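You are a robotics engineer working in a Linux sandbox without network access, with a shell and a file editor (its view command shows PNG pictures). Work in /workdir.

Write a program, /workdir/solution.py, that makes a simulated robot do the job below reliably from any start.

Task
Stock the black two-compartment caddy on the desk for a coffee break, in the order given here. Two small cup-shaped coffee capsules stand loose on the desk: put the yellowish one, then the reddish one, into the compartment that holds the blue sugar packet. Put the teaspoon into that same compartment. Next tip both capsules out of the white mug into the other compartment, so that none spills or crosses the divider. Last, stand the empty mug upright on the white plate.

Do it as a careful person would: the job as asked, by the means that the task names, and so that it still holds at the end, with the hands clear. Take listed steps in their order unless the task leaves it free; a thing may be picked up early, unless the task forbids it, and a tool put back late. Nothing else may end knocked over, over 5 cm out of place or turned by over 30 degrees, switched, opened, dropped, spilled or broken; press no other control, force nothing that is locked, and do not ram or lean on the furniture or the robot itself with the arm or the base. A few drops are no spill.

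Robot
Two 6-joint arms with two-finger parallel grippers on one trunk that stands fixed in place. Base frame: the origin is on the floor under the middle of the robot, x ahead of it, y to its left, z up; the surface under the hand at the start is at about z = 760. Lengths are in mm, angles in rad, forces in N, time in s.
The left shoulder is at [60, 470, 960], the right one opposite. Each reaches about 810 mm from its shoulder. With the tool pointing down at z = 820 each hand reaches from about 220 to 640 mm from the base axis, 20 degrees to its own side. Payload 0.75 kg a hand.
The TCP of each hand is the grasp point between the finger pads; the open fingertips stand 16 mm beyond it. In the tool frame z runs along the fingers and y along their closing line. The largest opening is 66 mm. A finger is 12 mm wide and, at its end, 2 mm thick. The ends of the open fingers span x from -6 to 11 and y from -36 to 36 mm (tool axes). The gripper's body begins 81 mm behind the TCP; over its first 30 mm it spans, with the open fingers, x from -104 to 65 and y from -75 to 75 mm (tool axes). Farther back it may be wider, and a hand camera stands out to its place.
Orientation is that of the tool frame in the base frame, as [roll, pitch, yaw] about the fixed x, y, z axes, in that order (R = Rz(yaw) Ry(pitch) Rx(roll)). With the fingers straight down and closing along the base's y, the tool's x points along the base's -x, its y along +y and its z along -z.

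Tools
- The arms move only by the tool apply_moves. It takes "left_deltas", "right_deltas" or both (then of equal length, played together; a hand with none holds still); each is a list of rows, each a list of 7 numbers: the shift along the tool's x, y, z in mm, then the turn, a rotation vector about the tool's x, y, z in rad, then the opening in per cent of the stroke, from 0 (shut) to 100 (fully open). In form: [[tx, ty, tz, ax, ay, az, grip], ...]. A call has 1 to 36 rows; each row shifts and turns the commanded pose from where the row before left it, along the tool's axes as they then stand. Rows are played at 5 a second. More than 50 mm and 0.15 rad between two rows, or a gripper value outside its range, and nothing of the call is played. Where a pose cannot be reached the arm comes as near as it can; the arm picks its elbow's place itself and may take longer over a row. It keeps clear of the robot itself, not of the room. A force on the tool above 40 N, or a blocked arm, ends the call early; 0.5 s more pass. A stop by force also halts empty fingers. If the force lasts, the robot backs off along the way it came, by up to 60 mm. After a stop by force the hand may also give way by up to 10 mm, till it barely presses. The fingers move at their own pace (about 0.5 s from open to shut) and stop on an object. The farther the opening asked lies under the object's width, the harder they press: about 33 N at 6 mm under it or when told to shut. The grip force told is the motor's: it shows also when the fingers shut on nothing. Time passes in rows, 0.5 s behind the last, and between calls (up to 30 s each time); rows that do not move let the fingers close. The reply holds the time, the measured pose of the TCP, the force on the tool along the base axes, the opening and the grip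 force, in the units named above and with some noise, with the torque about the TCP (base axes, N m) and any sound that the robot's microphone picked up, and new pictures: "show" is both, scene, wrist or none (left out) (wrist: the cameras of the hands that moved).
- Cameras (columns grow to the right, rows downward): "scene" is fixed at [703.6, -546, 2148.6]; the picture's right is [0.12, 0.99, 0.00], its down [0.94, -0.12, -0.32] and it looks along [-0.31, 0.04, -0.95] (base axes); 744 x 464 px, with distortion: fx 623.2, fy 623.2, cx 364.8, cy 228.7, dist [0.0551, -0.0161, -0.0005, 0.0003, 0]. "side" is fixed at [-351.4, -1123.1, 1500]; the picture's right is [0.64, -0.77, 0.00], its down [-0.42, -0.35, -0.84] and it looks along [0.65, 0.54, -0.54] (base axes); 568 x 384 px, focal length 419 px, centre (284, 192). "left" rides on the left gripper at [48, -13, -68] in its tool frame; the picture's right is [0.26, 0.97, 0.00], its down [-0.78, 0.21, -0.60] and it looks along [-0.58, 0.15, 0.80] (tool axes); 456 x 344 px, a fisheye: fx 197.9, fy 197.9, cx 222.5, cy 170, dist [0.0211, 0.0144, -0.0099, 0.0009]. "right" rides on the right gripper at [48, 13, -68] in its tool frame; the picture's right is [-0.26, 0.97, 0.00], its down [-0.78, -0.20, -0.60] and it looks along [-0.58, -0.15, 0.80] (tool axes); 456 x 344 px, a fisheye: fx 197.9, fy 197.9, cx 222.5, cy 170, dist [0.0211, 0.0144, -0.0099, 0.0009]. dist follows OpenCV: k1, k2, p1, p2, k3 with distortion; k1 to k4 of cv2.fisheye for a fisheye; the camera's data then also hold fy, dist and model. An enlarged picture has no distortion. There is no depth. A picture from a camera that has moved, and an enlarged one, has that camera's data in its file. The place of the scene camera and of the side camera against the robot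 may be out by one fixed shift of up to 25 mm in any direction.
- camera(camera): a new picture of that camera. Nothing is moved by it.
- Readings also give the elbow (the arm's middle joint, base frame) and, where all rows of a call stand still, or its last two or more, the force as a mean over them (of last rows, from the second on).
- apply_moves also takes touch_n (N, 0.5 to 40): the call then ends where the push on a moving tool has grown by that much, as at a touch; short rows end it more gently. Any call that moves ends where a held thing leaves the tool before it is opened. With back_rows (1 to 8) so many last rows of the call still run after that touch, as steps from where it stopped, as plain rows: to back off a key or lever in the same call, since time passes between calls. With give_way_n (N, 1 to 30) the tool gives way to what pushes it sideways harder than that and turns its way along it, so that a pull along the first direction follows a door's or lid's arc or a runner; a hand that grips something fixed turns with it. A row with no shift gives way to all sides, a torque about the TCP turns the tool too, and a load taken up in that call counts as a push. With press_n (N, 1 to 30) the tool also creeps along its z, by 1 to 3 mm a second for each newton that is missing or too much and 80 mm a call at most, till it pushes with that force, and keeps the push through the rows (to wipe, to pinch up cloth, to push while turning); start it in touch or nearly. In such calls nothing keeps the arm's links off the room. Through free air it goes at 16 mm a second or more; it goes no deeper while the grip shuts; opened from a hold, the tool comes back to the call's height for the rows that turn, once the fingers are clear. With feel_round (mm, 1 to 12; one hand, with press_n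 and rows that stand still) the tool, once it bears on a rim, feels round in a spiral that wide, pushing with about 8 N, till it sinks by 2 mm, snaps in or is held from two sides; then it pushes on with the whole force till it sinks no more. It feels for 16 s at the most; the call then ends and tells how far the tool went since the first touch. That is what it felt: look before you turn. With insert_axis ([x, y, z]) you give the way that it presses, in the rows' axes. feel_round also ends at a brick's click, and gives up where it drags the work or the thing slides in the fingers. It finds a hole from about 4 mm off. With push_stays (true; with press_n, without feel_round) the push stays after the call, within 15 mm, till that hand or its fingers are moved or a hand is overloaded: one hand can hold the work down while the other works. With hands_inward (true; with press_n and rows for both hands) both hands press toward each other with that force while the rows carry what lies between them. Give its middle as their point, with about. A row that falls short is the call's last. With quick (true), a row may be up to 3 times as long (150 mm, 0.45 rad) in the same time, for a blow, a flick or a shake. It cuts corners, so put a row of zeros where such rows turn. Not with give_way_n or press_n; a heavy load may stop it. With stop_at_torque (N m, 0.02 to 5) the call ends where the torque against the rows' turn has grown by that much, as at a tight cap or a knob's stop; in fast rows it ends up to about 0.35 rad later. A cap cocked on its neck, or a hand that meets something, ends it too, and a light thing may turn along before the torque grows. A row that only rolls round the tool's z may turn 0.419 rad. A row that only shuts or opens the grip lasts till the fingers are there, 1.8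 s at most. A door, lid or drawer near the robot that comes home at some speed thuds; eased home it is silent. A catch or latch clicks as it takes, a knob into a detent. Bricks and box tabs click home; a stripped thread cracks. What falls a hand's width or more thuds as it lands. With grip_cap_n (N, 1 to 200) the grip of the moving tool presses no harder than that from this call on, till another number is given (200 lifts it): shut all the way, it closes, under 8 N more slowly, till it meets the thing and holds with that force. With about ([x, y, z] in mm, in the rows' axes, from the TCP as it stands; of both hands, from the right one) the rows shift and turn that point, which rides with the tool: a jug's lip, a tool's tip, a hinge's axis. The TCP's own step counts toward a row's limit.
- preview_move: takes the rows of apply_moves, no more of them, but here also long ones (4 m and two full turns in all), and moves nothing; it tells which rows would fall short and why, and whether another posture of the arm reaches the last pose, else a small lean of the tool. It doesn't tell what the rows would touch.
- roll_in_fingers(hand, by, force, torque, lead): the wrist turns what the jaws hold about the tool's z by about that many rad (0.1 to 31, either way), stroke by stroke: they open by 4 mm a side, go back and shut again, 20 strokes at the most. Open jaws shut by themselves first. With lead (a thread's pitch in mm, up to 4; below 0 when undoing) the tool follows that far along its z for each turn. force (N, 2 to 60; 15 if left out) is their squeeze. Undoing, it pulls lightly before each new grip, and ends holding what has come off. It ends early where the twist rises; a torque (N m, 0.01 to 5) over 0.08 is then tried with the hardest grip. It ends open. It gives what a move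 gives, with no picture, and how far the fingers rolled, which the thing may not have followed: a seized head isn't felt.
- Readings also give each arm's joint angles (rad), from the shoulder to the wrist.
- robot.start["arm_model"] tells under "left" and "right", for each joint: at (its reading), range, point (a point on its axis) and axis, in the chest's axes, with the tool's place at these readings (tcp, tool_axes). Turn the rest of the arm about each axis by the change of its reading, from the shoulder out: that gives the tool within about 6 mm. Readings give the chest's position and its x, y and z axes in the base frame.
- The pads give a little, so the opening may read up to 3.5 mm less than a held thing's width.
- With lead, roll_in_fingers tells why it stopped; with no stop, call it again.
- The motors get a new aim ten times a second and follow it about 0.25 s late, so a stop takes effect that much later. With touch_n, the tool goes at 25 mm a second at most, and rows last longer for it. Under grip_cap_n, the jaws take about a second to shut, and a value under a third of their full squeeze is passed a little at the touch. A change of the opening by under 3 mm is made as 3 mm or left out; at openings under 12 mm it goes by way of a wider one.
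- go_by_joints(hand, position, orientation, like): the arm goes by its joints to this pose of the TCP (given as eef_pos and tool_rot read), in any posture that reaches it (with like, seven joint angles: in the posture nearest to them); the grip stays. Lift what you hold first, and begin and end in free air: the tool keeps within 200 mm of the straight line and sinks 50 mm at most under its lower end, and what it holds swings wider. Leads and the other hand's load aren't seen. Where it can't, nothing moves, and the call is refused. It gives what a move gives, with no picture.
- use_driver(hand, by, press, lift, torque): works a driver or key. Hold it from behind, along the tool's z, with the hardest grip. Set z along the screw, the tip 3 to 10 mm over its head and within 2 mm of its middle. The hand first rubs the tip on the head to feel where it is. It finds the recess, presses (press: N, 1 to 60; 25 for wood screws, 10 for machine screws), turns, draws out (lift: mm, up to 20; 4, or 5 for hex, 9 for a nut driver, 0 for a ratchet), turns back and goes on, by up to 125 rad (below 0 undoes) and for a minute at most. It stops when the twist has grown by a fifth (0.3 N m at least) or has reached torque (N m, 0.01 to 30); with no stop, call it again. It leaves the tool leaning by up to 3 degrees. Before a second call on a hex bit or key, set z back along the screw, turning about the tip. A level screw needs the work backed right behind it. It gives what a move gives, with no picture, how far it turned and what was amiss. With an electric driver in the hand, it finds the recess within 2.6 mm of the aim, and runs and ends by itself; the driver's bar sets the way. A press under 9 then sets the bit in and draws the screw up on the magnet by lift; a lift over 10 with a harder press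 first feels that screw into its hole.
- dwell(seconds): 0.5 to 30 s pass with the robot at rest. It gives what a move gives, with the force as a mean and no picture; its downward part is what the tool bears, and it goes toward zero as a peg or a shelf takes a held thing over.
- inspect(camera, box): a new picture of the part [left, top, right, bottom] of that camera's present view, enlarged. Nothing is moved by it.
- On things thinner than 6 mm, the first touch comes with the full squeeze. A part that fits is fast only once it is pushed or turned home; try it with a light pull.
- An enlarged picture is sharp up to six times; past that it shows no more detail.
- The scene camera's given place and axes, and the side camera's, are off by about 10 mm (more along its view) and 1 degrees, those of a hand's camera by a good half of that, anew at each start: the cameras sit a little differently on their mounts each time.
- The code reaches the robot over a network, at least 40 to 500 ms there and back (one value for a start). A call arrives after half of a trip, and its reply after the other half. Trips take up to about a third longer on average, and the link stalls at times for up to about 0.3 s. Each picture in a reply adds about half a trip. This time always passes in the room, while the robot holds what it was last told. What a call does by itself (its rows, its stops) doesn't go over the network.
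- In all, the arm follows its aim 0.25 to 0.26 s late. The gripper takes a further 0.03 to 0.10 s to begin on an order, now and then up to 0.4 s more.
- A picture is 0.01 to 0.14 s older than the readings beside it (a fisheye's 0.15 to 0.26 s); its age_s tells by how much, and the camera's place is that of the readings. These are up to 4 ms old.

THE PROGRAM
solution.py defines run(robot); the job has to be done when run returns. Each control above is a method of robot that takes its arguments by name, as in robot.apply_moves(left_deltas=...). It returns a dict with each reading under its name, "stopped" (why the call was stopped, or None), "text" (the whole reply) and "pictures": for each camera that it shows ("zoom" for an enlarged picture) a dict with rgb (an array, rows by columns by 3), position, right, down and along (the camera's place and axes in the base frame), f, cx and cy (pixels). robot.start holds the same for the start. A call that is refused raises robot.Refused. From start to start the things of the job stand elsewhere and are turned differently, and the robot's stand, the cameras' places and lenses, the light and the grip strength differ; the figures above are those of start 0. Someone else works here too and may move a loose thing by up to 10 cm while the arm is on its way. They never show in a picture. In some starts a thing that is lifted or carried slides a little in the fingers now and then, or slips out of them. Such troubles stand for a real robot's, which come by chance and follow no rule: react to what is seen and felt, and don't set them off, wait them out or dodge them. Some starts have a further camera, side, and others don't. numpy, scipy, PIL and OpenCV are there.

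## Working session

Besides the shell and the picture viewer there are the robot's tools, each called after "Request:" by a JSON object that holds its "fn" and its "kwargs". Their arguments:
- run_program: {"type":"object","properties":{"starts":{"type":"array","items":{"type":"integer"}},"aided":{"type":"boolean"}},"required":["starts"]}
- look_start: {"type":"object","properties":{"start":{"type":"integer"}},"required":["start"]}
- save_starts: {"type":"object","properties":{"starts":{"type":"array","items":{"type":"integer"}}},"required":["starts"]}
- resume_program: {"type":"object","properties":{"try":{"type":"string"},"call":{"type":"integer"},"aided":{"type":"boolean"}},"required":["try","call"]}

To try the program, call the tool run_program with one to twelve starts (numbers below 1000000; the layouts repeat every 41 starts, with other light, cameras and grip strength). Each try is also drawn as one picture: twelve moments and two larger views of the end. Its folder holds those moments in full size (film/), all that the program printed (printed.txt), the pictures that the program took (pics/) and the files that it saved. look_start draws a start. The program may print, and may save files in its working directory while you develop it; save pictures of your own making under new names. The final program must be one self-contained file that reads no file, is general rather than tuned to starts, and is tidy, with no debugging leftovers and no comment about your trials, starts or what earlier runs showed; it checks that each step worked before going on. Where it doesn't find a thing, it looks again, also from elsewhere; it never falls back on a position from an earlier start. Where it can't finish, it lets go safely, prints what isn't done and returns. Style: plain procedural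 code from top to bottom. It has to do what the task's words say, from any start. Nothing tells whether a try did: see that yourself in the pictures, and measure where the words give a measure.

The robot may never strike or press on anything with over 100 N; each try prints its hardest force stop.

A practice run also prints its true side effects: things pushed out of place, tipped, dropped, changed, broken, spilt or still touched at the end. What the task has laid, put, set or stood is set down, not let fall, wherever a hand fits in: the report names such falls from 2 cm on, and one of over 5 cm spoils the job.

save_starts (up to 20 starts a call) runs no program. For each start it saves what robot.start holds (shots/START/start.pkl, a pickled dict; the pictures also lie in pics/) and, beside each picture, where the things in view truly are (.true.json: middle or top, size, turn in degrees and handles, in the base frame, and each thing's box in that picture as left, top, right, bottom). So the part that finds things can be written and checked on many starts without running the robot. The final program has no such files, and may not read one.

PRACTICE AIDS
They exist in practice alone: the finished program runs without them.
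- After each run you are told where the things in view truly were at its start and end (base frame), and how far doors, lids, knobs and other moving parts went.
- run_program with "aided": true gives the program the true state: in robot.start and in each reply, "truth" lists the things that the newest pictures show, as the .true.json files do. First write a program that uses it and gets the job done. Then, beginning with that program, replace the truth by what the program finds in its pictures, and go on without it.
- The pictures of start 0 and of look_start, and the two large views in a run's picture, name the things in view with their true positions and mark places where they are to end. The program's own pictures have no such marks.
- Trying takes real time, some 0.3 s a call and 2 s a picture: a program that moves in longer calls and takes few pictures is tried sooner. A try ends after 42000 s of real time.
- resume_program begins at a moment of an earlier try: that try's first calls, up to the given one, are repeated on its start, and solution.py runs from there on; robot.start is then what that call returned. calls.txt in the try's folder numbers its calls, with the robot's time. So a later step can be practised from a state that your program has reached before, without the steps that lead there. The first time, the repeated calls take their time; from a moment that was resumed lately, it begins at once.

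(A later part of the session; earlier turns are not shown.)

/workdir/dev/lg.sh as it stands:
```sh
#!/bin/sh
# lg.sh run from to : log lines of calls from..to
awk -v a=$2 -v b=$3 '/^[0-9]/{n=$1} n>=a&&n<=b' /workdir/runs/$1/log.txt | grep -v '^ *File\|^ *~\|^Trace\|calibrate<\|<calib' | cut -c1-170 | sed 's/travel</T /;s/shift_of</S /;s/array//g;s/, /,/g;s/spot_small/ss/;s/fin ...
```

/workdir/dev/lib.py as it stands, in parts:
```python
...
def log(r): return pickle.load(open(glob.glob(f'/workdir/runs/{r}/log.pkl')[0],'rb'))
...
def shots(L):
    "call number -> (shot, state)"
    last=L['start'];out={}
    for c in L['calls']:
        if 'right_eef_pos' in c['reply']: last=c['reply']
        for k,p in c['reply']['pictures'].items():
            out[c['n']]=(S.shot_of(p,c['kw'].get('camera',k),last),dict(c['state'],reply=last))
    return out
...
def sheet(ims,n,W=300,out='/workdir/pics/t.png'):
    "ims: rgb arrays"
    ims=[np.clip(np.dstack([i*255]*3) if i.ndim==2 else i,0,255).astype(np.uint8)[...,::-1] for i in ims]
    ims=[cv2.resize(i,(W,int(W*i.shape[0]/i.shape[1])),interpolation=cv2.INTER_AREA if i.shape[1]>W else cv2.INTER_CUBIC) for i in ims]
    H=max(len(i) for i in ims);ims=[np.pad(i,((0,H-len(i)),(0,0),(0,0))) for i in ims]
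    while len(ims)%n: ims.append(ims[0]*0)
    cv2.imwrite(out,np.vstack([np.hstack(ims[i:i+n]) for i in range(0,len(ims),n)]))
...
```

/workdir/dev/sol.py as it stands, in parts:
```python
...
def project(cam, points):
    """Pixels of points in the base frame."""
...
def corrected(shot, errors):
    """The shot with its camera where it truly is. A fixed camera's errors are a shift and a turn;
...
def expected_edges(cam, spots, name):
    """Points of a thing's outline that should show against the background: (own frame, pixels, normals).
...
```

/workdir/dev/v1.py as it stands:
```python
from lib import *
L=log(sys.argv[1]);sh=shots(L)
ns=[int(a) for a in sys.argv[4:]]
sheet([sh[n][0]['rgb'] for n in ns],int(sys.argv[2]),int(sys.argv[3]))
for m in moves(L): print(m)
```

View /workdir/pics/t.png

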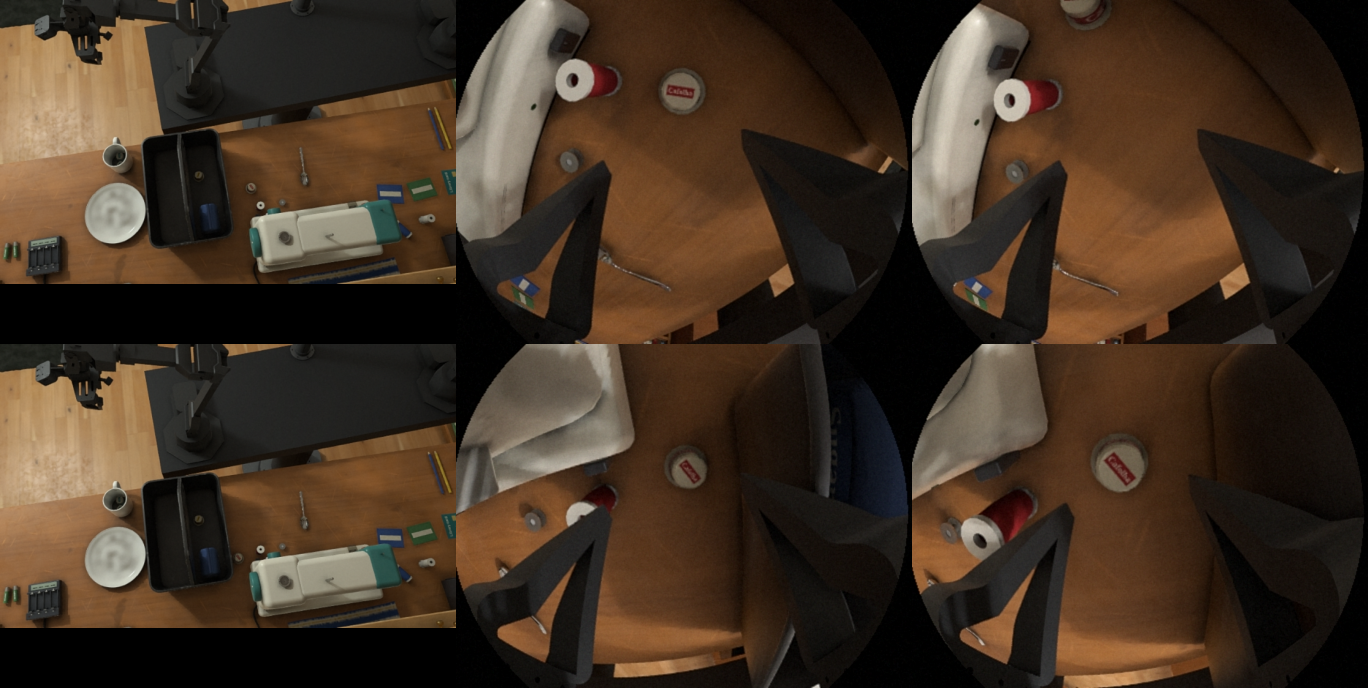

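```bash
cd /workdir; cat src/20_vision.py; grep -h '    calibrate' runs/02[89]*/log.txt runs/017*/log.txt | sed 's/array//g;s/  */ /g' | cut -c12-230
```

```text
# ---------------------------------------------------------------- shapes, each a list of convex parts

def finger_parts(gap):
    """The tapered ends of both fingers, tool frame."""
    end = np.vstack([oblong(-1.7, 8.8, 0, 2, 16), oblong(-19.7, 17.8, 4.5, 23, -34)])
    return [(end + [0, gap / 2, 0]) * [1, side, 1] for side in (-1, 1)]


def arm_parts(hand, q):
    """Rough upper arm, forearm and hand, base frame."""
    tcp, axes, elbow = forward(hand, q)
    ball = np.vstack([ring(30, -30, 6), ring(42, 0, 8), ring(30, 30, 6)])
    links = [SHOULDER[hand] + ball, elbow + ball, tcp - WRIST_TO_TCP * axes[:, 2] + ball]
    gripper = np.vstack([oblong(-5, 10, -38, 38, 16), oblong(-25, 25, -78, 78, -95), oblong(-110, 65, -25, 25, -110)])
    return [np.vstack(pair) for pair in zip(links, links[1:] + [tcp + gripper @ axes.T])]


def handle_parts():
    a = np.linspace(-np.pi / 2, np.pi / 2, 7)
    cuts = [xyz(42 + np.array([25, 34, 34, 25]) * np.cos(t), [-7, -7, 7, 7],
                52 + np.array([25, 34, 34, 25]) * np.sin(t)) for t in a]
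    return [np.vstack(pair) for pair in zip(cuts, cuts[1:])]


SHAPES = {
    "caddy": [np.vstack([rounded(179.5, 129.5, 35, CADDY_RIM - 0.5), rounded(179.5, 129.5, 35, CADDY_RIM - 4.5)]),
              np.vstack([rounded(176, 126, 32, CADDY_RIM - 5), rounded(162.4, 110.6, 28, 0)]),
              np.vstack([oblong(-172, 172, -4, 4, CADDY_RIM), oblong(-100, 100, -4, 4, CADDY_TOP)])],
    "plate": [np.vstack([ring(PLATE_RADIUS, PLATE_RIM), ring(60, 0)])],
    "mug": [np.vstack([ring(MUG_RADIUS, MUG_HEIGHT - 1), ring(38, 3)])] + handle_parts(),
}
TOP = {"caddy": CADDY_RIM, "plate": PLATE_RIM, "mug": MUG_HEIGHT}
PLATFORM = np.vstack([oblong(-200, 180, -625, 625, 835), oblong(-200, 180, -625, 625, 800)])


# ---------------------------------------------------------------- cameras

def project(cam, points):
    """Pixels of points in the base frame."""
    x, y, z = np.moveaxis((points - cam["position"]) @ cam["axes"], -1, 0)
    if cam.get("model") == "fisheye":
        r = np.hypot(x, y) + 1e-9
        t = np.minimum(np.arctan2(r, z), 1.7)
        scale = t * np.polyval([*cam["dist"][::-1], 1], t * t) / r
        u, v = x * scale, y * scale
    else:
        z = np.maximum(z, 1e-3)
        u, v = np.clip(x / z, -20, 20), np.clip(y / z, -20, 20)
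        if "dist" in cam:
            k1, k2, p1, p2, k3 = cam["dist"]
            r2 = np.minimum(u * u + v * v, 2)
            scale = np.polyval([k3, k2, k1, 1], r2)
            u, v = (u * scale + 2 * p1 * u * v + p2 * (r2 + 2 * u * u),
                    v * scale + 2 * p2 * u * v + p1 * (r2 + 2 * v * v))
    return np.stack([cam["cx"] + cam["f"] * u, cam["cy"] + cam.get("fy", cam["f"]) * v], -1)


def nudged(cam, change):
    """The camera shifted by change[:3] and turned by change[3:]."""
    return dict(cam, position=cam["position"] + change[:3], axes=spin(change[3:6]) @ cam["axes"])


def shot_of(picture, source, reply):
    """A picture with what the robot read beside it."""
    axes = Rotation.from_matrix(np.stack([picture[k] for k in ("right", "down", "along")], 1)).as_matrix()
    shot = dict(picture, source=source, axes=axes, position=np.array(picture["position"], float))
    if source in SHOULDER:
        tool = Rotation.from_euler("xyz", reply[source + "_tool_rot"]).as_matrix()
        shot.update(joints=read_joints(reply, source), gap=reply[source + "_finger_gap"],
                    mount=((shot["position"] - reply[source + "_eef_pos"]) @ tool, tool.T @ axes))
    else:
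        shot["arms"] = [part for hand in SHOULDER for part in arm_parts(hand, read_joints(reply, hand))]
    return shot


def corrected(shot, errors):
    """The shot with its camera where it truly is. A fixed camera's errors are a shift and a turn;
    a hand's are six joint offsets, then the shift and turn of its camera on the mount."""
    error = errors[shot["source"]]
    if shot["source"] not in SHOULDER:
        return nudged(shot, error)
    tcp, tool, _ = forward(shot["source"], shot["joints"] + error[:6])
    return dict(shot, tcp=tcp, tool=tool, position=tcp + tool @ (shot["mount"][0] + error[6:9]),
                axes=tool @ spin(error[9:12]) @ shot["mount"][1])


def sample(image, pixels):
    pixels = np.asarray(pixels, np.float32)
    flat = pixels if pixels.ndim == 3 else pixels[None]
    values = cv2.remap(image, flat[..., 0], flat[..., 1], cv2.INTER_LINEAR)
    return values if pixels.ndim == 3 else values[0]


def outline(eye, part, step):
    """Points on the edges of a convex part that bound it as seen from the eye, clockwise."""
    rays = part - eye
    rays = rays / np.linalg.norm(rays, axis=1, keepdims=True)
    view = -UP if rays[:, 2].max() < -0.05 else rays.mean(0)
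    right = np.cross(view, np.eye(3)[np.argmin(np.abs(view))])
    flat = rays @ np.stack([right, np.cross(view, right)], 1) / np.maximum(rays @ view, 0.01)[:, None]
    return along(part[cv2.convexHull(flat.astype(np.float32) * 1000, returnPoints=False)[:, 0]], step)


def covered(cam, parts):
    """Mask of the pixels that the parts cover."""
    mask = np.zeros(cam["rgb"].shape[:2], np.float32)
    for part in parts:
        edge = outline(cam["position"], part, np.ptp(part, axis=0).max() / 25)
        cv2.fillPoly(mask, [np.round(project(cam, edge) * 8).astype(np.int32)], 1, shift=3)
    return mask


def lens_mask(cam):
    rows, cols = np.indices(cam["rgb"].shape[:2])
    reach = 1.1 * cam["f"] if cam.get("model") == "fisheye" else np.inf
    return (np.hypot(cols - cam["cx"], rows - cam["cy"]) < reach).astype(np.float32)


def open_view(cam):
    """Mask of the pixels where neither the robot nor what it holds hides the room."""
    parts = [PLATFORM] + cam.get("arms", [])
    if "tool" in cam:
        root = np.vstack([oblong(-22, 20, 3, 25, -32), oblong(-30, 29, 4, 28, -52), oblong(-30, 29, 5, 28, -64)])
        own = finger_parts(cam["gap"]) + [(root + [0, cam["gap"] / 2, 0]) * [1, side, 1] for side in (-1, 1)]
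        parts += [cam["tcp"] + part @ cam["tool"].T for part in own + cam.get("held", [])]
    return cv2.erode(lens_mask(cam) * (1 - covered(cam, parts)), np.ones((7, 7)))


def top_view(cam, centre, half, height, step):
    """The picture laid out on a level plane, with its pixels sorted into soft colour classes.
    Rows run along the base's x, columns along its y."""
    half = np.broadcast_to(half, 2)
    xs, ys = (centre[i] + step * np.arange(-(half[i] // step), half[i] // step + 1) for i in (0, 1))
    points = xyz(xs[:, None], ys[None, :], DESK + height)
    pixels = project(cam, points)
    rgb = sample(cv2.GaussianBlur(cam["rgb"].astype(np.float32), (0, 0), 0.7), pixels)
    seen = (sample(open_view(cam), pixels) > 0.99).astype(np.float32)
    return dict(colours(rgb, seen, cam["rgb"]), points=points, seen=seen, step=step, height=height, cam=cam)


def ramp(value, zero, one):
    return np.clip((value - zero) / (one - zero), 0, 1).astype(np.float32)


def colours(rgb, seen, whole):
    """Colour classes, judged against the desk's wood so that light and colour cast drop out."""
    pool = np.vstack([rgb[seen > 0], whole[::12, ::12].reshape(-1, 3)]) + 6.0
    r, g, b = pool.T
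    orange = pool[(r > 1.15 * g) & (r < 2.3 * g) & (g > 1.25 * b) & (r > 40)]
    wood = np.median(orange, 0) if len(orange) else np.array([160.0, 105, 60])
    r, g, b = np.moveaxis(np.log((rgb + 6) / wood), -1, 0)
    greener, bluer = g - r, b - g
    unlike = ramp(np.hypot(1.6 * greener, bluer), 0.16, 0.38)
    dark = ramp(r, -0.45, -0.8) * unlike
    tint = (bluer - 1.22 * greener).astype(np.float32)      # zero for wood and for white; red is above, yellow below
    blue = ramp(greener + bluer, 1.1, 1.3) * ramp(tint, -0.45, -0.3)
    grey = ramp(greener, 0.08, 0.2) * ramp(bluer, 0.05, 0.22) * ramp(tint, -0.45, -0.25) * (1 - blue)
    return dict(rgb=rgb, light=g.astype(np.float32), unlike=unlike, dark=dark, tint=tint, blue=blue, greener=greener,
                white=grey * ramp(g, -0.5, -0.15), pale=ramp(greener + bluer, 0.05, 0.6))


def sketch(view, parts, at, half):
    """Mask of how parts that stand round the point `at` would look in the top view."""
    n = int(half // view["step"])
    image = np.zeros((2 * n + 1, 2 * n + 1), np.uint8)
    eye = view["cam"]["position"] - [at[0], at[1], DESK]
    for part in parts:
        flat = eye[:2] + (part - eye)[:, :2] * ((view["height"] - eye[2]) / np.minimum(part[:, 2:] - eye[2], -5))
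        hull = cv2.convexHull(np.round((flat[:, ::-1] / view["step"] + n) * 16).astype(np.int32))
        cv2.fillConvexPoly(image, hull, 1, shift=4)
    return image > 0


def share(view, image, mask, hidden=0.5):
    """For each place, the mean of the image under the mask; what isn't seen counts as `hidden`."""
    kernel = mask.astype(np.float32) / max(mask.sum(), 1)
    return hidden + cv2.filter2D((image - hidden) * view["seen"], -1, kernel, borderType=cv2.BORDER_CONSTANT)


def surround(view, mask, near, far):
    away = ndimage.distance_transform_edt(~mask) * view["step"]
    return (away > near) & (away <= far)


def best_place(view, score, yaw):
    at = np.unravel_index(np.argmax(score), score.shape)
    return float(score[at]), np.array([*view["points"][at][:2], yaw])


def near(view, centre, half):
    return np.all(np.abs(view["points"][..., :2] - centre[:2]) <= half, -1)


def spot_large(cam, name, centre, half, yaws, seen_from):
    """Rough place of the caddy or the plate by its colour and silhouette: (score, spot)."""
    size, step = (280, 6) if name == "caddy" else (130, 4)
    view = top_view(cam, centre, np.add(half, size), TOP[name], step)
    image = view["dark"] if name == "caddy" else view["white"] * ramp(view["light"], 0.1, 0.3)
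    found = []
    for yaw in yaws:
        mask = sketch(view, [part @ turn(2, yaw).T for part in SHAPES[name]], seen_from, size)
        score = ((share(view, image, mask) + share(view, image, surround(view, ~mask, 0, 20))) / 2
                 - share(view, image, surround(view, mask, 0, 4 * step)))
        found.append(best_place(view, score * near(view, centre, half), yaw))
    return max(found, key=lambda f: f[0])


def spot_mug(cam, centre, half):
    """Rough place of the mug by the bright ring of its rim: (score, spot); the yaw is its handle's."""
    view = top_view(cam, centre, np.add(half, 50), MUG_HEIGHT, 2)
    pale = np.log(view["rgb"][..., 2] + 20)
    score = 0
    for direction in ring(0.5, 0, 16)[:, :2]:
        inner, rim, outer = (tuple(-np.round(r * direction).astype(int)) for r in (26, 37.5, 46))
        bright = np.roll(pale, rim, (0, 1))
        stands_out = (0.7 * ramp(bright - np.roll(pale, outer, (0, 1)), 0, 0.3)
                      + 0.3 * ramp(bright - np.roll(pale, inner, (0, 1)), 0, 0.2))
        score = score + stands_out * np.roll(view["white"] * view["seen"], rim, (0, 1)) / 16
    score, spot = best_place(view, cv2.GaussianBlur(score, (0, 0), 0.7) * near(view, centre, half), 0)
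    yaws = np.radians(np.arange(0, 360, 3))
    a = np.linspace(-0.8, 1.3, 12)
    image, rise = edge_image(cam, "mug", 0.7), 0
    for side, weight in ((-14, 1), (-4, -1), (4, -1), (14, 1)):
        arc = xyz(42 + 29.5 * np.cos(a), side, 52 + 30 * np.sin(a))
        rise = rise + weight * sample(image, project(cam, placed(spot, arc @ turn(2, -yaws))))
    spot[2] = yaws[np.argmax(np.clip(rise, -0.2, 0.5).sum(1) + 0.2 * rise.sum(1))]
    return score, spot


def spot_thing(cam, name, centre, half):
    """Rough place of the caddy, the plate or the mug within `half` of `centre`: (score, spot)."""
    if name == "mug":
        return spot_mug(cam, centre, half)
    yaws = np.radians(np.arange(-90, 90, 4)) if name == "caddy" else [0.0]
    _, spot = spot_large(cam, name, centre, half, yaws, centre if np.max(half) < 300 else cam["position"])
    return spot_large(cam, name, spot, 40, yaws, spot)


# ---------------------------------------------------------------- fitting outlines to edges

def off_plate(spots):
    """How far the mug is from the plate's middle."""
    return np.linalg.norm(spots["mug"][:2] - spots["plate"][:2]) if "plate" in spots else np.inf


def standing(spots, name, points):
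    """Points of a large thing in the base frame; the mug may stand on the plate."""
    return placed(spots[name], points) + PLATE_WELL * UP * (name == "mug" and off_plate(spots) < PLATE_RADIUS)


def expected_edges(cam, spots, name):
    """Points of a thing's outline that should show against the background: (own frame, pixels, normals).
    In front of the plate the mug shows by the near side of its mouth."""
    eye = local(spots[name], cam["position"])
    loops = [outline(eye, part, 5.0 if name == "mug" else 9.0) for part in SHAPES[name]]
    outer = sum(map(len, loops))
    if name == "mug" and off_plate(spots) < PLATE_RADIUS:
        loops.append(ring(MUG_BORE, MUG_HEIGHT - 1, 72))
    ahead = np.vstack([np.roll(loop, -1, 0) for loop in loops])
    points = (np.vstack(loops) + ahead) / 2
    pixels = project(cam, standing(spots, name, points))
    tangent = project(cam, standing(spots, name, ahead)) - pixels
    normals = tangent[:, ::-1] * [1, -1] / (np.linalg.norm(tangent, axis=1, keepdims=True) + 1e-9)
    view = open_view(cam)
    things = covered(cam, [standing(spots, n, part) for n in SHAPES if n in spots for part in SHAPES[n]])
    keep = np.r_[sample(things, pixels + 3 * normals)[:outer] < 0.01, points[outer:, :2] @ eye[:2] > 0]
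    keep &= (sample(view, pixels + 3 * normals) > 0.99) & (sample(view, pixels - 3 * normals) > 0.99)
    return points[keep], pixels[keep], normals[keep]


def edge_image(cam, name, blur):
    """An image whose values rise from the thing to the wood round it."""
    r, _, b = np.moveaxis(cam["rgb"].astype(np.float32), -1, 0)
    image = r - 0.5 * b if name == "caddy" else 0.3 * r - b
    return cv2.GaussianBlur(image, (0, 0), blur) / float(np.percentile(r, 80) + 10)


def find_edges(cam, spots, name, reach):
    """The edges found within `reach` pixels of a thing's expected outline: (name, points, pixels, normals)."""
    points, pixels, normals = expected_edges(cam, spots, name)
    if len(points) == 0:
        return name, points, pixels, normals
    steps = np.arange(-reach - 1, reach + 1.1, 0.25)
    profile = sample(edge_image(cam, name, 0.7), pixels[:, None] + steps[:, None] * normals[:, None])
    slope = ndimage.gaussian_filter1d(profile, 2.5, axis=1, order=1, mode="nearest") * 4
    best = np.argmax(slope * (1 - 0.3 * (steps / (reach + 1)) ** 2), 1)
    keep = (slope[np.arange(len(best)), best] > 0.025) & (np.abs(steps[best]) <= reach)
    return name, points[keep], (pixels + steps[best, None] * normals)[keep], normals[keep]


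def misfit(cam, spots, edges):
    """Distances in pixels between found edges and the outlines."""
    return np.concatenate([np.sum((project(cam, standing(spots, name, points)) - pixels) * normals, 1)
                           for name, points, pixels, normals in edges])


def solve(residuals, start, spread, scale):
    """Robust least squares for values that are expected within `spread` of zero."""
    def weighed(x):
        r = residuals(x * spread) / scale
        return np.r_[np.sign(r) * np.sqrt(np.log1p(r * r)), 2 * x]
    return least_squares(weighed, start / spread, max_nfev=25, ftol=1e-4, diff_step=None).x * spread


def align(cam, spots):
    """Turn and shift a hand camera till the large things' outlines lie on their edges."""
    tries = np.radians(np.mgrid[-11:12:1.5, -11:12:1.5, -12:13:2].reshape(3, -1).T)
    score = np.zeros(len(tries))
    for name in SHAPES:
        points, _, normals = expected_edges(cam, spots, name)
        if len(points):
            image, view = edge_image(cam, name, 2.0), open_view(cam)
            rays = placed(spots[name], points[::2]) - cam["position"]
            pixels = project(cam, cam["position"] + rays @ spin(tries))
            outer, inner = pixels + 4 * normals[::2], pixels - 4 * normals[::2]
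            rise = np.clip(sample(image, outer) - sample(image, inner), -0.1, 0.3)
            score += np.sum(rise * sample(view, outer) * sample(view, inner), 1)
    change = np.r_[0, 0, 0, tries[np.argmax(score)]]
    for reach in (10, 6, 3):
        edges = [find_edges(nudged(cam, change), spots, name, reach) for name in SHAPES]
        change = solve(lambda x: misfit(nudged(cam, x), spots, edges), change,
                       np.array([30, 30, 30, 0.15, 0.15, 0.15]), reach / 4)
    return nudged(cam, change)


ERROR_SPREAD = {
    "scene": np.r_[15, 15, 25, np.radians([1, 1, 1])],
    "left": np.r_[np.radians([1.2, 0.7, 0.7, 4, 2, 4]), 6, 6, 6, np.radians([0.6, 0.6, 0.6])],
}
ERROR_SPREAD["right"] = ERROR_SPREAD["left"]
SPOT_SPREAD = np.array([100, 100, 0.5])


def adjust(world, shots, edges, sources, names, scale):
    """Fit the errors of the given cameras and the places of the given things to all the edges."""
    errors, spots = world["errors"], world["spots"]
    spread = [ERROR_SPREAD[s] for s in sources] + [SPOT_SPREAD] * len(names)

    def unpack(x):
        values = np.split(x, np.cumsum([len(s) for s in spread]))
        return ({**errors, **dict(zip(sources, values))},
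                {**spots, **{n: spots[n] + v for n, v in zip(names, values[len(sources):])}})

    def residuals(x):
        new_errors, new_spots = unpack(x)
        return np.concatenate([misfit(corrected(s, new_errors), new_spots, e) for s, e in zip(shots, edges)])

    start = np.concatenate([errors[s] for s in sources] + [np.zeros(3)] * len(names))
    world["errors"], world["spots"] = unpack(solve(residuals, start, np.concatenate(spread), scale))


def refine(world, shots, sources, names, reaches):
    """Search for edges ever closer to the outlines, and fit to them each time."""
    for reach in reaches:
        cams = [corrected(shot, world["errors"]) for shot in shots]
        edges = [[find_edges(cam, world["spots"], name, reach) for name in names] for cam in cams]
        adjust(world, shots, edges, sources, names, max(reach / 4, 0.6))


def agreement(world, shot, name):
    """The share of a thing's visible outline that lies on an edge; low where little of it shows."""
    cam, spots = corrected(shot, world["errors"]), world["spots"]
    return len(find_edges(cam, spots, name, 2.5)[1]) / max(len(expected_edges(cam, spots, name)[0]), 20)


def find_large(world, shot, name):
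    """Bring the place of the caddy, the plate or the mug up to date; tells whether the shot shows it."""
    last = world["spots"].get(name)
    if last is not None and shot["source"] == "scene" and agreement(world, shot, name) > 0.7:
        return True

    def fitted(spot):
        trial = dict(world, spots={**world["spots"], name: spot})
        refine(trial, [shot], [], [name], (8, 4, 2) if shot["source"] == "scene" else (12, 6, 3))
        return agreement(trial, shot, name), trial["spots"][name]

    found = (0, None) if last is None else fitted(last)
    if found[0] < 0.75:
        window = (np.array([400, 0]), [450, 1200]) if last is None else (last, 200)
        score, spot = spot_thing(corrected(shot, world["errors"]), name, *window)
        if score > 0.3:
            found = max(found, fitted(spot), key=lambda f: f[0])
    if found[0] < 0.55:
        return False
    for inside in [other for other in SMALL if name == "caddy" and stowed(world, other)]:
        spot = world["spots"][inside]
        world["spots"][inside] = np.r_[placed(found[1], local(last, spot))[:2], spot[2] + found[1][2] - last[2]]
    world["spots"][name] = found[1]
    return True
[(([ 0.71, -0.29, 0.55, -1.58, -0.19, 1.51]), ([-19.28, -1.81, 14.32]), ([-0.66, -0.57, -0.01])), 1.0, 1.0, 1.0, 0.93, 0.86, 0.99, 0.72, 0.71]
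[(([ 0.27, 0.16, -0.14, 0.85, -0.56, 2.9 ]), ([ 3.85, -1.84, 0.82]), ([-0.13, -0.34, 0.1 ])), 0.94, 1.0, 0.93, 0.99, 0.78, 0.99, 0.92, 0.97]
[(([ 0.7 , 0.07, -0.11, -0.87, -0.87, 0.83]), ([-4.91, 3.53, -8.77]), ([ 0.79, -0.27, -0.04])), 0.98, 1.0, 0.95, 0.99, 0.99, 0.77, 1.0, 0.99]
[(([-0.27, 0.25, 0.28, 0.96, -0.16, 3.08]), ([-4.59, 2.29, 8.34]), ([-0.94, -0.32, 0.06])), 1.0, 0.98, 0.98, 0.64, 0.99, 0.99, 0.85, 0.96]
[(([ 1. , -0.35, 0.35, -1.21, 1.83, -0.61]), ([-5.08, -3.94, 6.54]), ([-0.49, 0.28, 0.02])), 0.95, 0.99, 0.97, 1.0, 0.99, 1.0, 1.0, 0.98]
[(([-0.54, -0.56, 0.39, 1.46, 0.32, -0.3 ]), ([-0.77, 3.96, 1.8 ]), ([-0.6 , -0.08, -0.04])), (([ 0.41, -0.07, 0.13, -0.48, 1.08, -1.1 ]), ([ 6.66, 0.52, -3.73]), ([-0.91, -1.02, -0.05])), 0.99, 0.98, 0.61, 1.0, 0.9, 0.
[(([ 0.92, 0.56, -0.38, -0.4 , 0.69, 3.73]), ([ 0.11, 4.19, -4.66]), ([0.06, 0.32, 0.05])), 0.83, 0.97, 1.0, 1.0, 0.98, 1.0, 0.84, 1.0]
[(([0.76, 0.05, 0.51, 0. , 1.42, 0.69]), ([-1.74, 1.46, -2.88]), ([-0.36, -0.96, -0.01])), 0.92, 1.0, 0.97, 0.65, 0.99, 0.84, 0.94, 0.97]
[(([ 0.78, 0.1 , -0.13, -2.29, -0.83, 2.58]), ([-1.81, -0.85, -0.91]), ([0.19, 0.32, 0.06])), 0.99, 0.84, 1.0, 1.0, 0.75, 0.99, 0.8, 0.69]
[(([ 0.07, -0.12, 0.22, 2.51, -1.91, 1.34]), ([-1.89, -0.39, -1.02]), ([-0.02, -0.08, 0.02])), 1.0, 0.96, 1.0, 0.96, 0.74, 1.0, 0.91, 1.0]
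[(([ 0.1 , 0.55, -0.89, -0.07, 0.52, 0.79]), ([-2.04, 6.85, -2.93]), ([-0.39, 0.65, -0.04])), 1.0, 1.0, 0.69, 1.0, 0.94, 1.0, 0.97, 0.72]
[(([ 2.32, -0.53, -0.12, -5.83, -0.26, 2.55]), ([-1.96, 7.23, 10.17]), ([-0.36, -0.24, -0. ])), 0.81, 1.0, 0.94, 0.99, 0.98, 0.81, 0.75, 0.94]
[(([ 0.41, -0.19, 0.34, 0. , 2.03, 1.75]), ([-0.82, 3.82, 2.28]), ([-0.51, 0.12, 0. ])), 0.99, 1.0, 1.0, 1.0, 0.99, 1.0, 0.96, 0.58]
[(([ 0.2 , 0.83, -0.26, 4.58, -0.25, -0.25]), ([ 2.15, -1.68, -2.05]), ([-0.28, -0.57, 0.03])), 0.84, 0.97, 0.97, 0.68, 0.91, 0.99, 0.99, 0.73]
[(([ 0.37, -0.14, 0.14, 0.09, 0.86, 0.7 ]), ([ 2.09, -1.04, -2.95]), ([ 0.29, -0.35, 0.05])), 0.85, 0.98, 0.87, 0.96, 0.96, 1.0, 1.0, 1.0]
[(([ 1.43, 0.05, -0.28, -3.04, -0.46, 1.37]), ([-4.47, 4.58, -3.5 ]), ([-1.45, 0.14, -0. ])), (([-1. , 0.74, -0.63, 3.51, -0.78, 3.79]), ([-5.4 , 3.92, 4.1 ]), ([-1.3 , 0.34, 0.07])), 0.9, 0.94, 1.0, 0.96, 0.99, 1.0, 0.
[(([ 0.79, -0.55, 1. , -1.67, -0.33, 1.47]), ([-18.7 , -1.98, 12.68]), ([-0.81, -0.6 , 0.03])), 1.0, 0.99, 1.0, 0.94, 0.88, 0.99, 0.73, 0.72]
[(([ 0.73, -0.32, -0.19, 0.84, -0.55, 3.68]), ([ 1.62, -0.37, 2.68]), ([-0.65, -0.28, 0.1 ])), 0.96, 0.99, 0.92, 0.93, 0.85, 0.98, 0.93, 0.99]
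[(([ 1.83, -0.08, 0.05, -1.29, 2.38, 0.17]), ([-5.12, 8.16, 11.24]), ([-0.44, -0.34, -0.07])), 0.97, 0.82, 1.0, 1.0, 0.99, 0.78, 0.85, 0.97]
[(([ 0.67, 0.32, -0.32, -0.87, -0.84, 1.16]), ([-6.54, 0.03, 0.65]), ([-0.16, -0.31, 0.01])), 0.97, 1.0, 1.0, 0.86, 0.91, 0.92, 0.84, 1.0]
[(([ 0.29, 0.03, -0.48, -3.84, 1.26, 1.8 ]), ([-1.63, 7.9 , -7.69]), ([-0.53, -0.47, -0.02])), 0.93, 0.99, 0.99, 0.97, 0.88, 1.0, 0.67, 1.0]
[(([ 0.11, 0.05, 0.36, 4.91, -0.23, -0.52]), ([-2.72, -0.28, 3.24]), ([-0.47, 0.09, 0.01])), 0.93, 1.0, 1.0, 1.0, 0.68, 0.98, 0.88, 0.99]
[(([ 1.19, -0.14, 0.35, -1.16, 1.81, -0.27]), ([-4.79, -2.54, 5.05]), ([-0.56, 0.32, 0.02])), 0.92, 0.98, 0.98, 0.98, 0.99, 1.0, 0.99, 0.98]
[(([-0.34, -0.25, 0.18, 1.41, 0.25, -0.65]), ([-1.22, 4.86, 0.46]), ([ 0.03, 0.11, -0.06])), (([ 0.35, -0.21, 0.41, -0.34, 1.04, -1.79]), ([ 4.89, -1.36, -4.36]), ([-0.69, -0.7 , -0.04])), 0.98, 1.0, 0.65, 1.0, 0.9, 0.8
```

```bash
cd /workdir/dev; ls; python3 - <<'E'
from lib import *
L=log('029_start138')
for n in (3,51):
    print([ (t['name'],{k:v for k,v in t.items() if 'box' in k or 'pic' in k}) for t in L['calls'][n-1]['reply']['truth']][:4])
print(L['calls'][50]['reply']['truth'][0])
sh=shots(L)
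st=L['calls'][19]['state']
ims=[]
for n in (1,3,5,8,10,12,14,16):
    s=sh[n][0];cam=S.corrected(s,st['errors']);im=(255*(s['rgb']/255.)**0.6).astype(np.uint8)
    im=cv2.resize(im,None,fx=2,fy=2,interpolation=cv2.INTER_CUBIC)
    for name in S.SHAPES:
        for p in S.expected_edges(cam,st['spots'],name)[1]: cv2.circle(im,(int(p[0]*2+1),int(p[1]*2+1)),1,(0,255,0),-1)
    if n==1: im=im[350:350+688,150:150+912]
    ims.append(im)
sheet([ims[i] for i in (0,1,3,5,6,7)],3,620)
E
```

```text
common.py
e.py
ed.py
f1.py
f2.py
f3.py
f4.py
f5.py
f6.py
f7.py
f8.py
f9.py
fitm.py
fr.py
g1.py
g2.py
g3.py
g4.py
g5.py
g6.py
g7.py
g8.py
grid.py
h1.py
h2.py
h3.py
h4.py
h5.py
inhand.py
inj_full.py
inj_mug.py
inject.py
kin.py
lay.py
lay2.py
lg.sh
lib.py
meas.py
meas2.py
mk_count.py
mk_held.py
mk_replay.py
mk_resume.py
mk_worlds.py
mk_zooms.py
mont.py
p2.py
p3.py
p4.py
p5.py
p6.py
pnp.py
pour84.pkl
pours.py
sfm.py
slides.py
sol.py
summ.py
t_cal.py
t_clut.py
t_count.py
t_held.py
t_plan.py
t_pour.py
t_scene.py
t_small.py
t_ways.py
t_zooms.py
tile.py
toy.py
toy2.py
v1.py
v2.py
v3.py
worlds.py
wrap.py
[('coffee capsule', {}), ('caddy', {}), ('coffee capsule', {}), ('teaspoon', {})]
[('coffee capsule', {}), ('caddy', {}), ('coffee capsule', {}), ('teaspoon', {})]
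{'name': 'coffee capsule', 'centre': [349.0, -510.0, 777.0], 'size': [34.0, 32.0, 27.0], 'yaw': 148.0, 'tilt': 0, 'foot_top_z': [764.0, 791.0]}
```

View /workdir/pics/t.png

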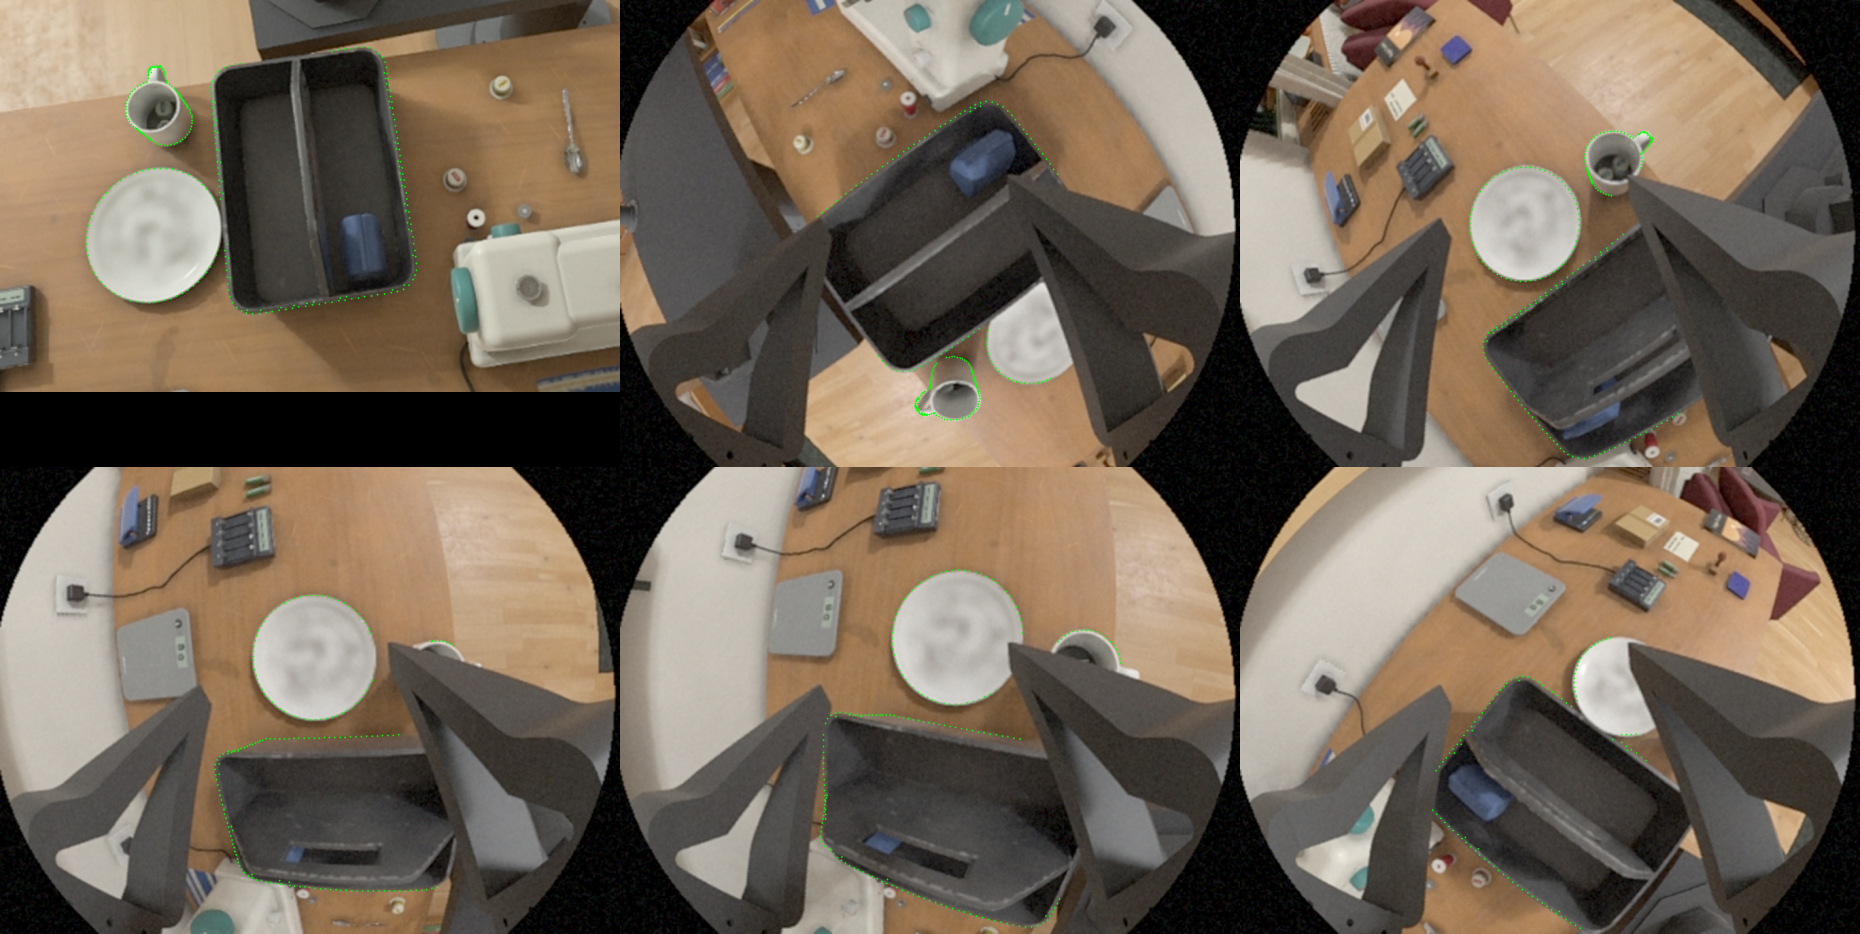

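```bash
cd /workdir/dev; ./lg.sh 029_start144 70 92 | cut -c1-130; python3 v1.py 029_start144 3 456 1 | grep spoon; ls ../runs/029_start144/film; python3 - <<'E'
from lib import *
L=log('029_start144');sh=shots(L)
print(L['end']['spots'])
print([(n,s[0]['source'][0]) for n,s in sh.items() if 82<n<210 and L['calls'][n-1]['k']=='camera'])
E
```

```text
70 S hover
 ss tea r 2.5 [(0.84,-26,366)]
 ss tea r 1.0 [(0.95,-28,364)]
 plan_spoon_grasp cost 0.06 slack 32 [-41,358,19] [ -0.94 -0. -0.24 -0. -13.76]
71 reach<take r t160 rows4 at[-50,354,59] gap30.1/0N F[2,4,7]
72 S take
 ss tea r 2.5 [(0.79,-28,364)]
 ss tea r 1.0 [(0.9,-31,363)]
 plan_spoon_grasp cost 0.06 slack 32 [-44,356,19] [ -0.94 -0. -0.24 -0. -13.76]
73 reach<take r t164 rows7 at[-45,356,19] gap30.1/0N F[-10,-7,5]
74 lower<touch_desk r t165 rows3 at[-42,358,16] gap30.1/0N F[-4,-3,6]
75 lower<touch_desk r t166 rows2 at[-44,357,12] gap30.1/0N F[-8,-6,4]
76 lower<touch_desk r t168 rows2 at[-44,356,12] gap30.1/0N F[1,2,15]
77 lower<touch_desk r t169 rows2 at[-45,357,11] gap30.1/0N F[6,6,-7]
78 set_fingers<take r t171 rows4 at[-44,355,11] gap5.9/33N F[12,9,0]
79 set_fingers<take r t172 rows4 at[-44,355,11] gap5.9/33N F[12,8,1]
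80 withdraw<take r t175 rows10 at[-56,353,84] gap5.9/33N F[-1,-1,-10]
 mug_has_slid 
 plan_spoon_release cost 3.58 slack 4 [-66,80,46] [-65.6 79.57 -0.5 -0.01 0.1 -0.05 10.94]
81 T hover r t179 rows15 at[-65,194,209] gap0.0/25N F[1,-2,0] STOP stopped in row 9 (right hand): the held thing left the tool; th
82 T hover
 TROUBLE the teaspoon slipped out of the fingers
83 set_fingers<travel r t184 rows4 at[-65,195,209] gap19.9/0N F[7,3,4]
84 T park r t189 rows19 at[-382,-160,374] gap65.8/0N F[3,11,-10]
85 survey<overview
 fl (scene,caddy,True,0.85,[0,0],-4)
 fl (scene,plate,True,1.0,[17,-281],0)
 fl (scene,mug,True,0.75,[-139,-221],181)
 ss tea s 2.5 [(0.65,21,-86),(0.55,-107,-85),(0.5,61,94),(0.5,-54,-84)]
86 sharpen<search
 ss tea s 1.0 [(0.27,23,-96)]
87 sharpen<search
 ss tea s 1.0 [(0.41,-100,-86)]
88 sharpen<search
 ss tea s 1.0 [(0.44,69,90)]
89 sharpen<search
 ss tea s 1.0 [(0.4,-69,-89)]
90 T sights r t204 rows19 at[-147,267,274] gap65.8/0N F[2,-1,8]
91 sights<find_small
 ss tea r 2.5 [(0.44,123,201),(0.42,127,19),(0.39,-58,64),(0.38,-191,165)]
92 sharpen<search
 ss tea r 1.0 [(0.57,129,201)]
(78, 'easpoon', [420, -231, 767], 22.0, 0)
(80, 'easpoon', [407, -233, 839], 22.0, 0)
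(81, 'easpoon', [230, -415, 760], 17.0, 13)
(259, 'easpoon', [229, -414, 760], 17.0, 13)
00_0s.png
01_50s.png
02_87s.png
03_137s.png
04_220s.png
05_308s.png
06_464s.png
07_596s.png
08_710s.png
09_839s.png
10_950s.png
11_1125s.png
{'caddy': array([ 415.02, -584.72,   -0.07]), 'plate': array([ 413. , -866.2,    0. ]), 'mug': array([ 261.64, -795.32,    3.16]), 'yellow capsule': array([ 386.26, -537.16,    0.  ]), 'red capsule': array([ 327.25, -530.78,    0.  ]), 'teaspoon': array([ 228.7 , -404.63,    0.28])}
[(85, 's'), (91, 'r'), (97, 'r'), (100, 'r'), (106, 'r'), (110, 'r'), (112, 'r'), (115, 'r'), (122, 'r'), (128, 'r'), (134, 'r'), (137, 'r'), (140, 'r'), (142, 's'), (148, 'r'), (154, 'r'), (159, 'r'), (165, 'r'), (168, 'r'), (170, 'r'), (173, 'r'), (179, 'r'), (186, 'r'), (192, 'r'), (195, 'r'), (197, 'r'), (199, 's'), (205, 'r'), (208, 's')]
```

```bash
cd /workdir/dev; python3 - <<'E'
from lib import *
L=log('029_start144');sh=shots(L)
ims=[]
for n in (85,91,97,100,205):
    s,st=sh[n];cam=S.corrected(s,st['errors']);p=S.project(cam,np.array([230,-415,760.])).astype(int)
    im=(255*(s['rgb']/255.)**0.7).astype(np.uint8);im=np.pad(im,((100,100),(100,100),(0,0)));r=60 if n==85 else 90
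    ims.append(im[p[1]+100-r:p[1]+100+r,p[0]+100-r:p[0]+100+r])
sheet(ims,5,330)
print([t for t in L['calls'][90]['reply']['truth'] if t['name']=='teaspoon'])
E
./lg.sh 029_start144 204 208;./lg.sh 029_start144 254 261
```

```text
[{'name': 'teaspoon', 'centre': [230.0, -415.0, 760.0], 'size': [140.0, 29.0, 14.0], 'yaw': 17.0, 'tilt': 13, 'foot_top_z': [739.0, 781.0], 'handles': [[211.0, -421.0, 756.0]]}]
204 T sights r t493 rows20 at[-125,266,288] gap65.8/0N F[3,-1,7]
205 sights<find_small
 ss tea r 2.5 [(0.66,123,201),(0.41,-59,66),(0.37,-205,116),(0.36,126,11)]
206 sharpen<search
 ss tea r 1.0 [(0.72,128,205)]
 plan_spoon_grasp cost 15.29 slack -4 [113,213,21] [-0.37 -0.33 0.59 -0.45 4.98]
 TROUBLE the hand cant get at the teaspoon
207 T park r t501 rows20 at[-383,-160,375] gap65.8/0N F[2,-1,-10]
208 survey<overview
 fl (scene,caddy,True,0.85,[0,0],-4)
 fl (scene,plate,True,1.0,[17,-281],0)
 fl (scene,mug,True,0.74,[-139,-221],181)
 ss tea s 2.5 [(0.63,21,-86),(0.55,-107,-85),(0.51,61,94),(0.5,-54,-84)]
254 lower<touch_desk r t620 rows3 at[-197,174,19] gap29.7/0N F[2,5,10]
255 lower<touch_desk r t621 rows2 at[-197,174,19] gap29.0/0N F[-2,1,29]
256 lower<touch_desk r t622 rows2 at[-198,174,19] gap29.7/0N F[-6,-4,-5]
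257 set_fingers<take r t624 rows4 at[-198,173,19] gap13.6/0N F[0,2,-8]
258 lower<touch_desk r t625 rows3 at[-198,173,15] gap12.9/0N F[-10,-4,30]
259 lower<touch_desk r t626 rows2 at[-198,173,16] gap12.9/0N F[2,4,6] STOP stopped in row 2 (right hand): the force on the tool passed its limit at 43 N (the readings
260 lower<touch_desk
 TROUBLE the arm was stopped
261 withdraw<travel r t631 rows7 at[-196,198,83] gap13.6/0N F[-1,-2,-12]
```

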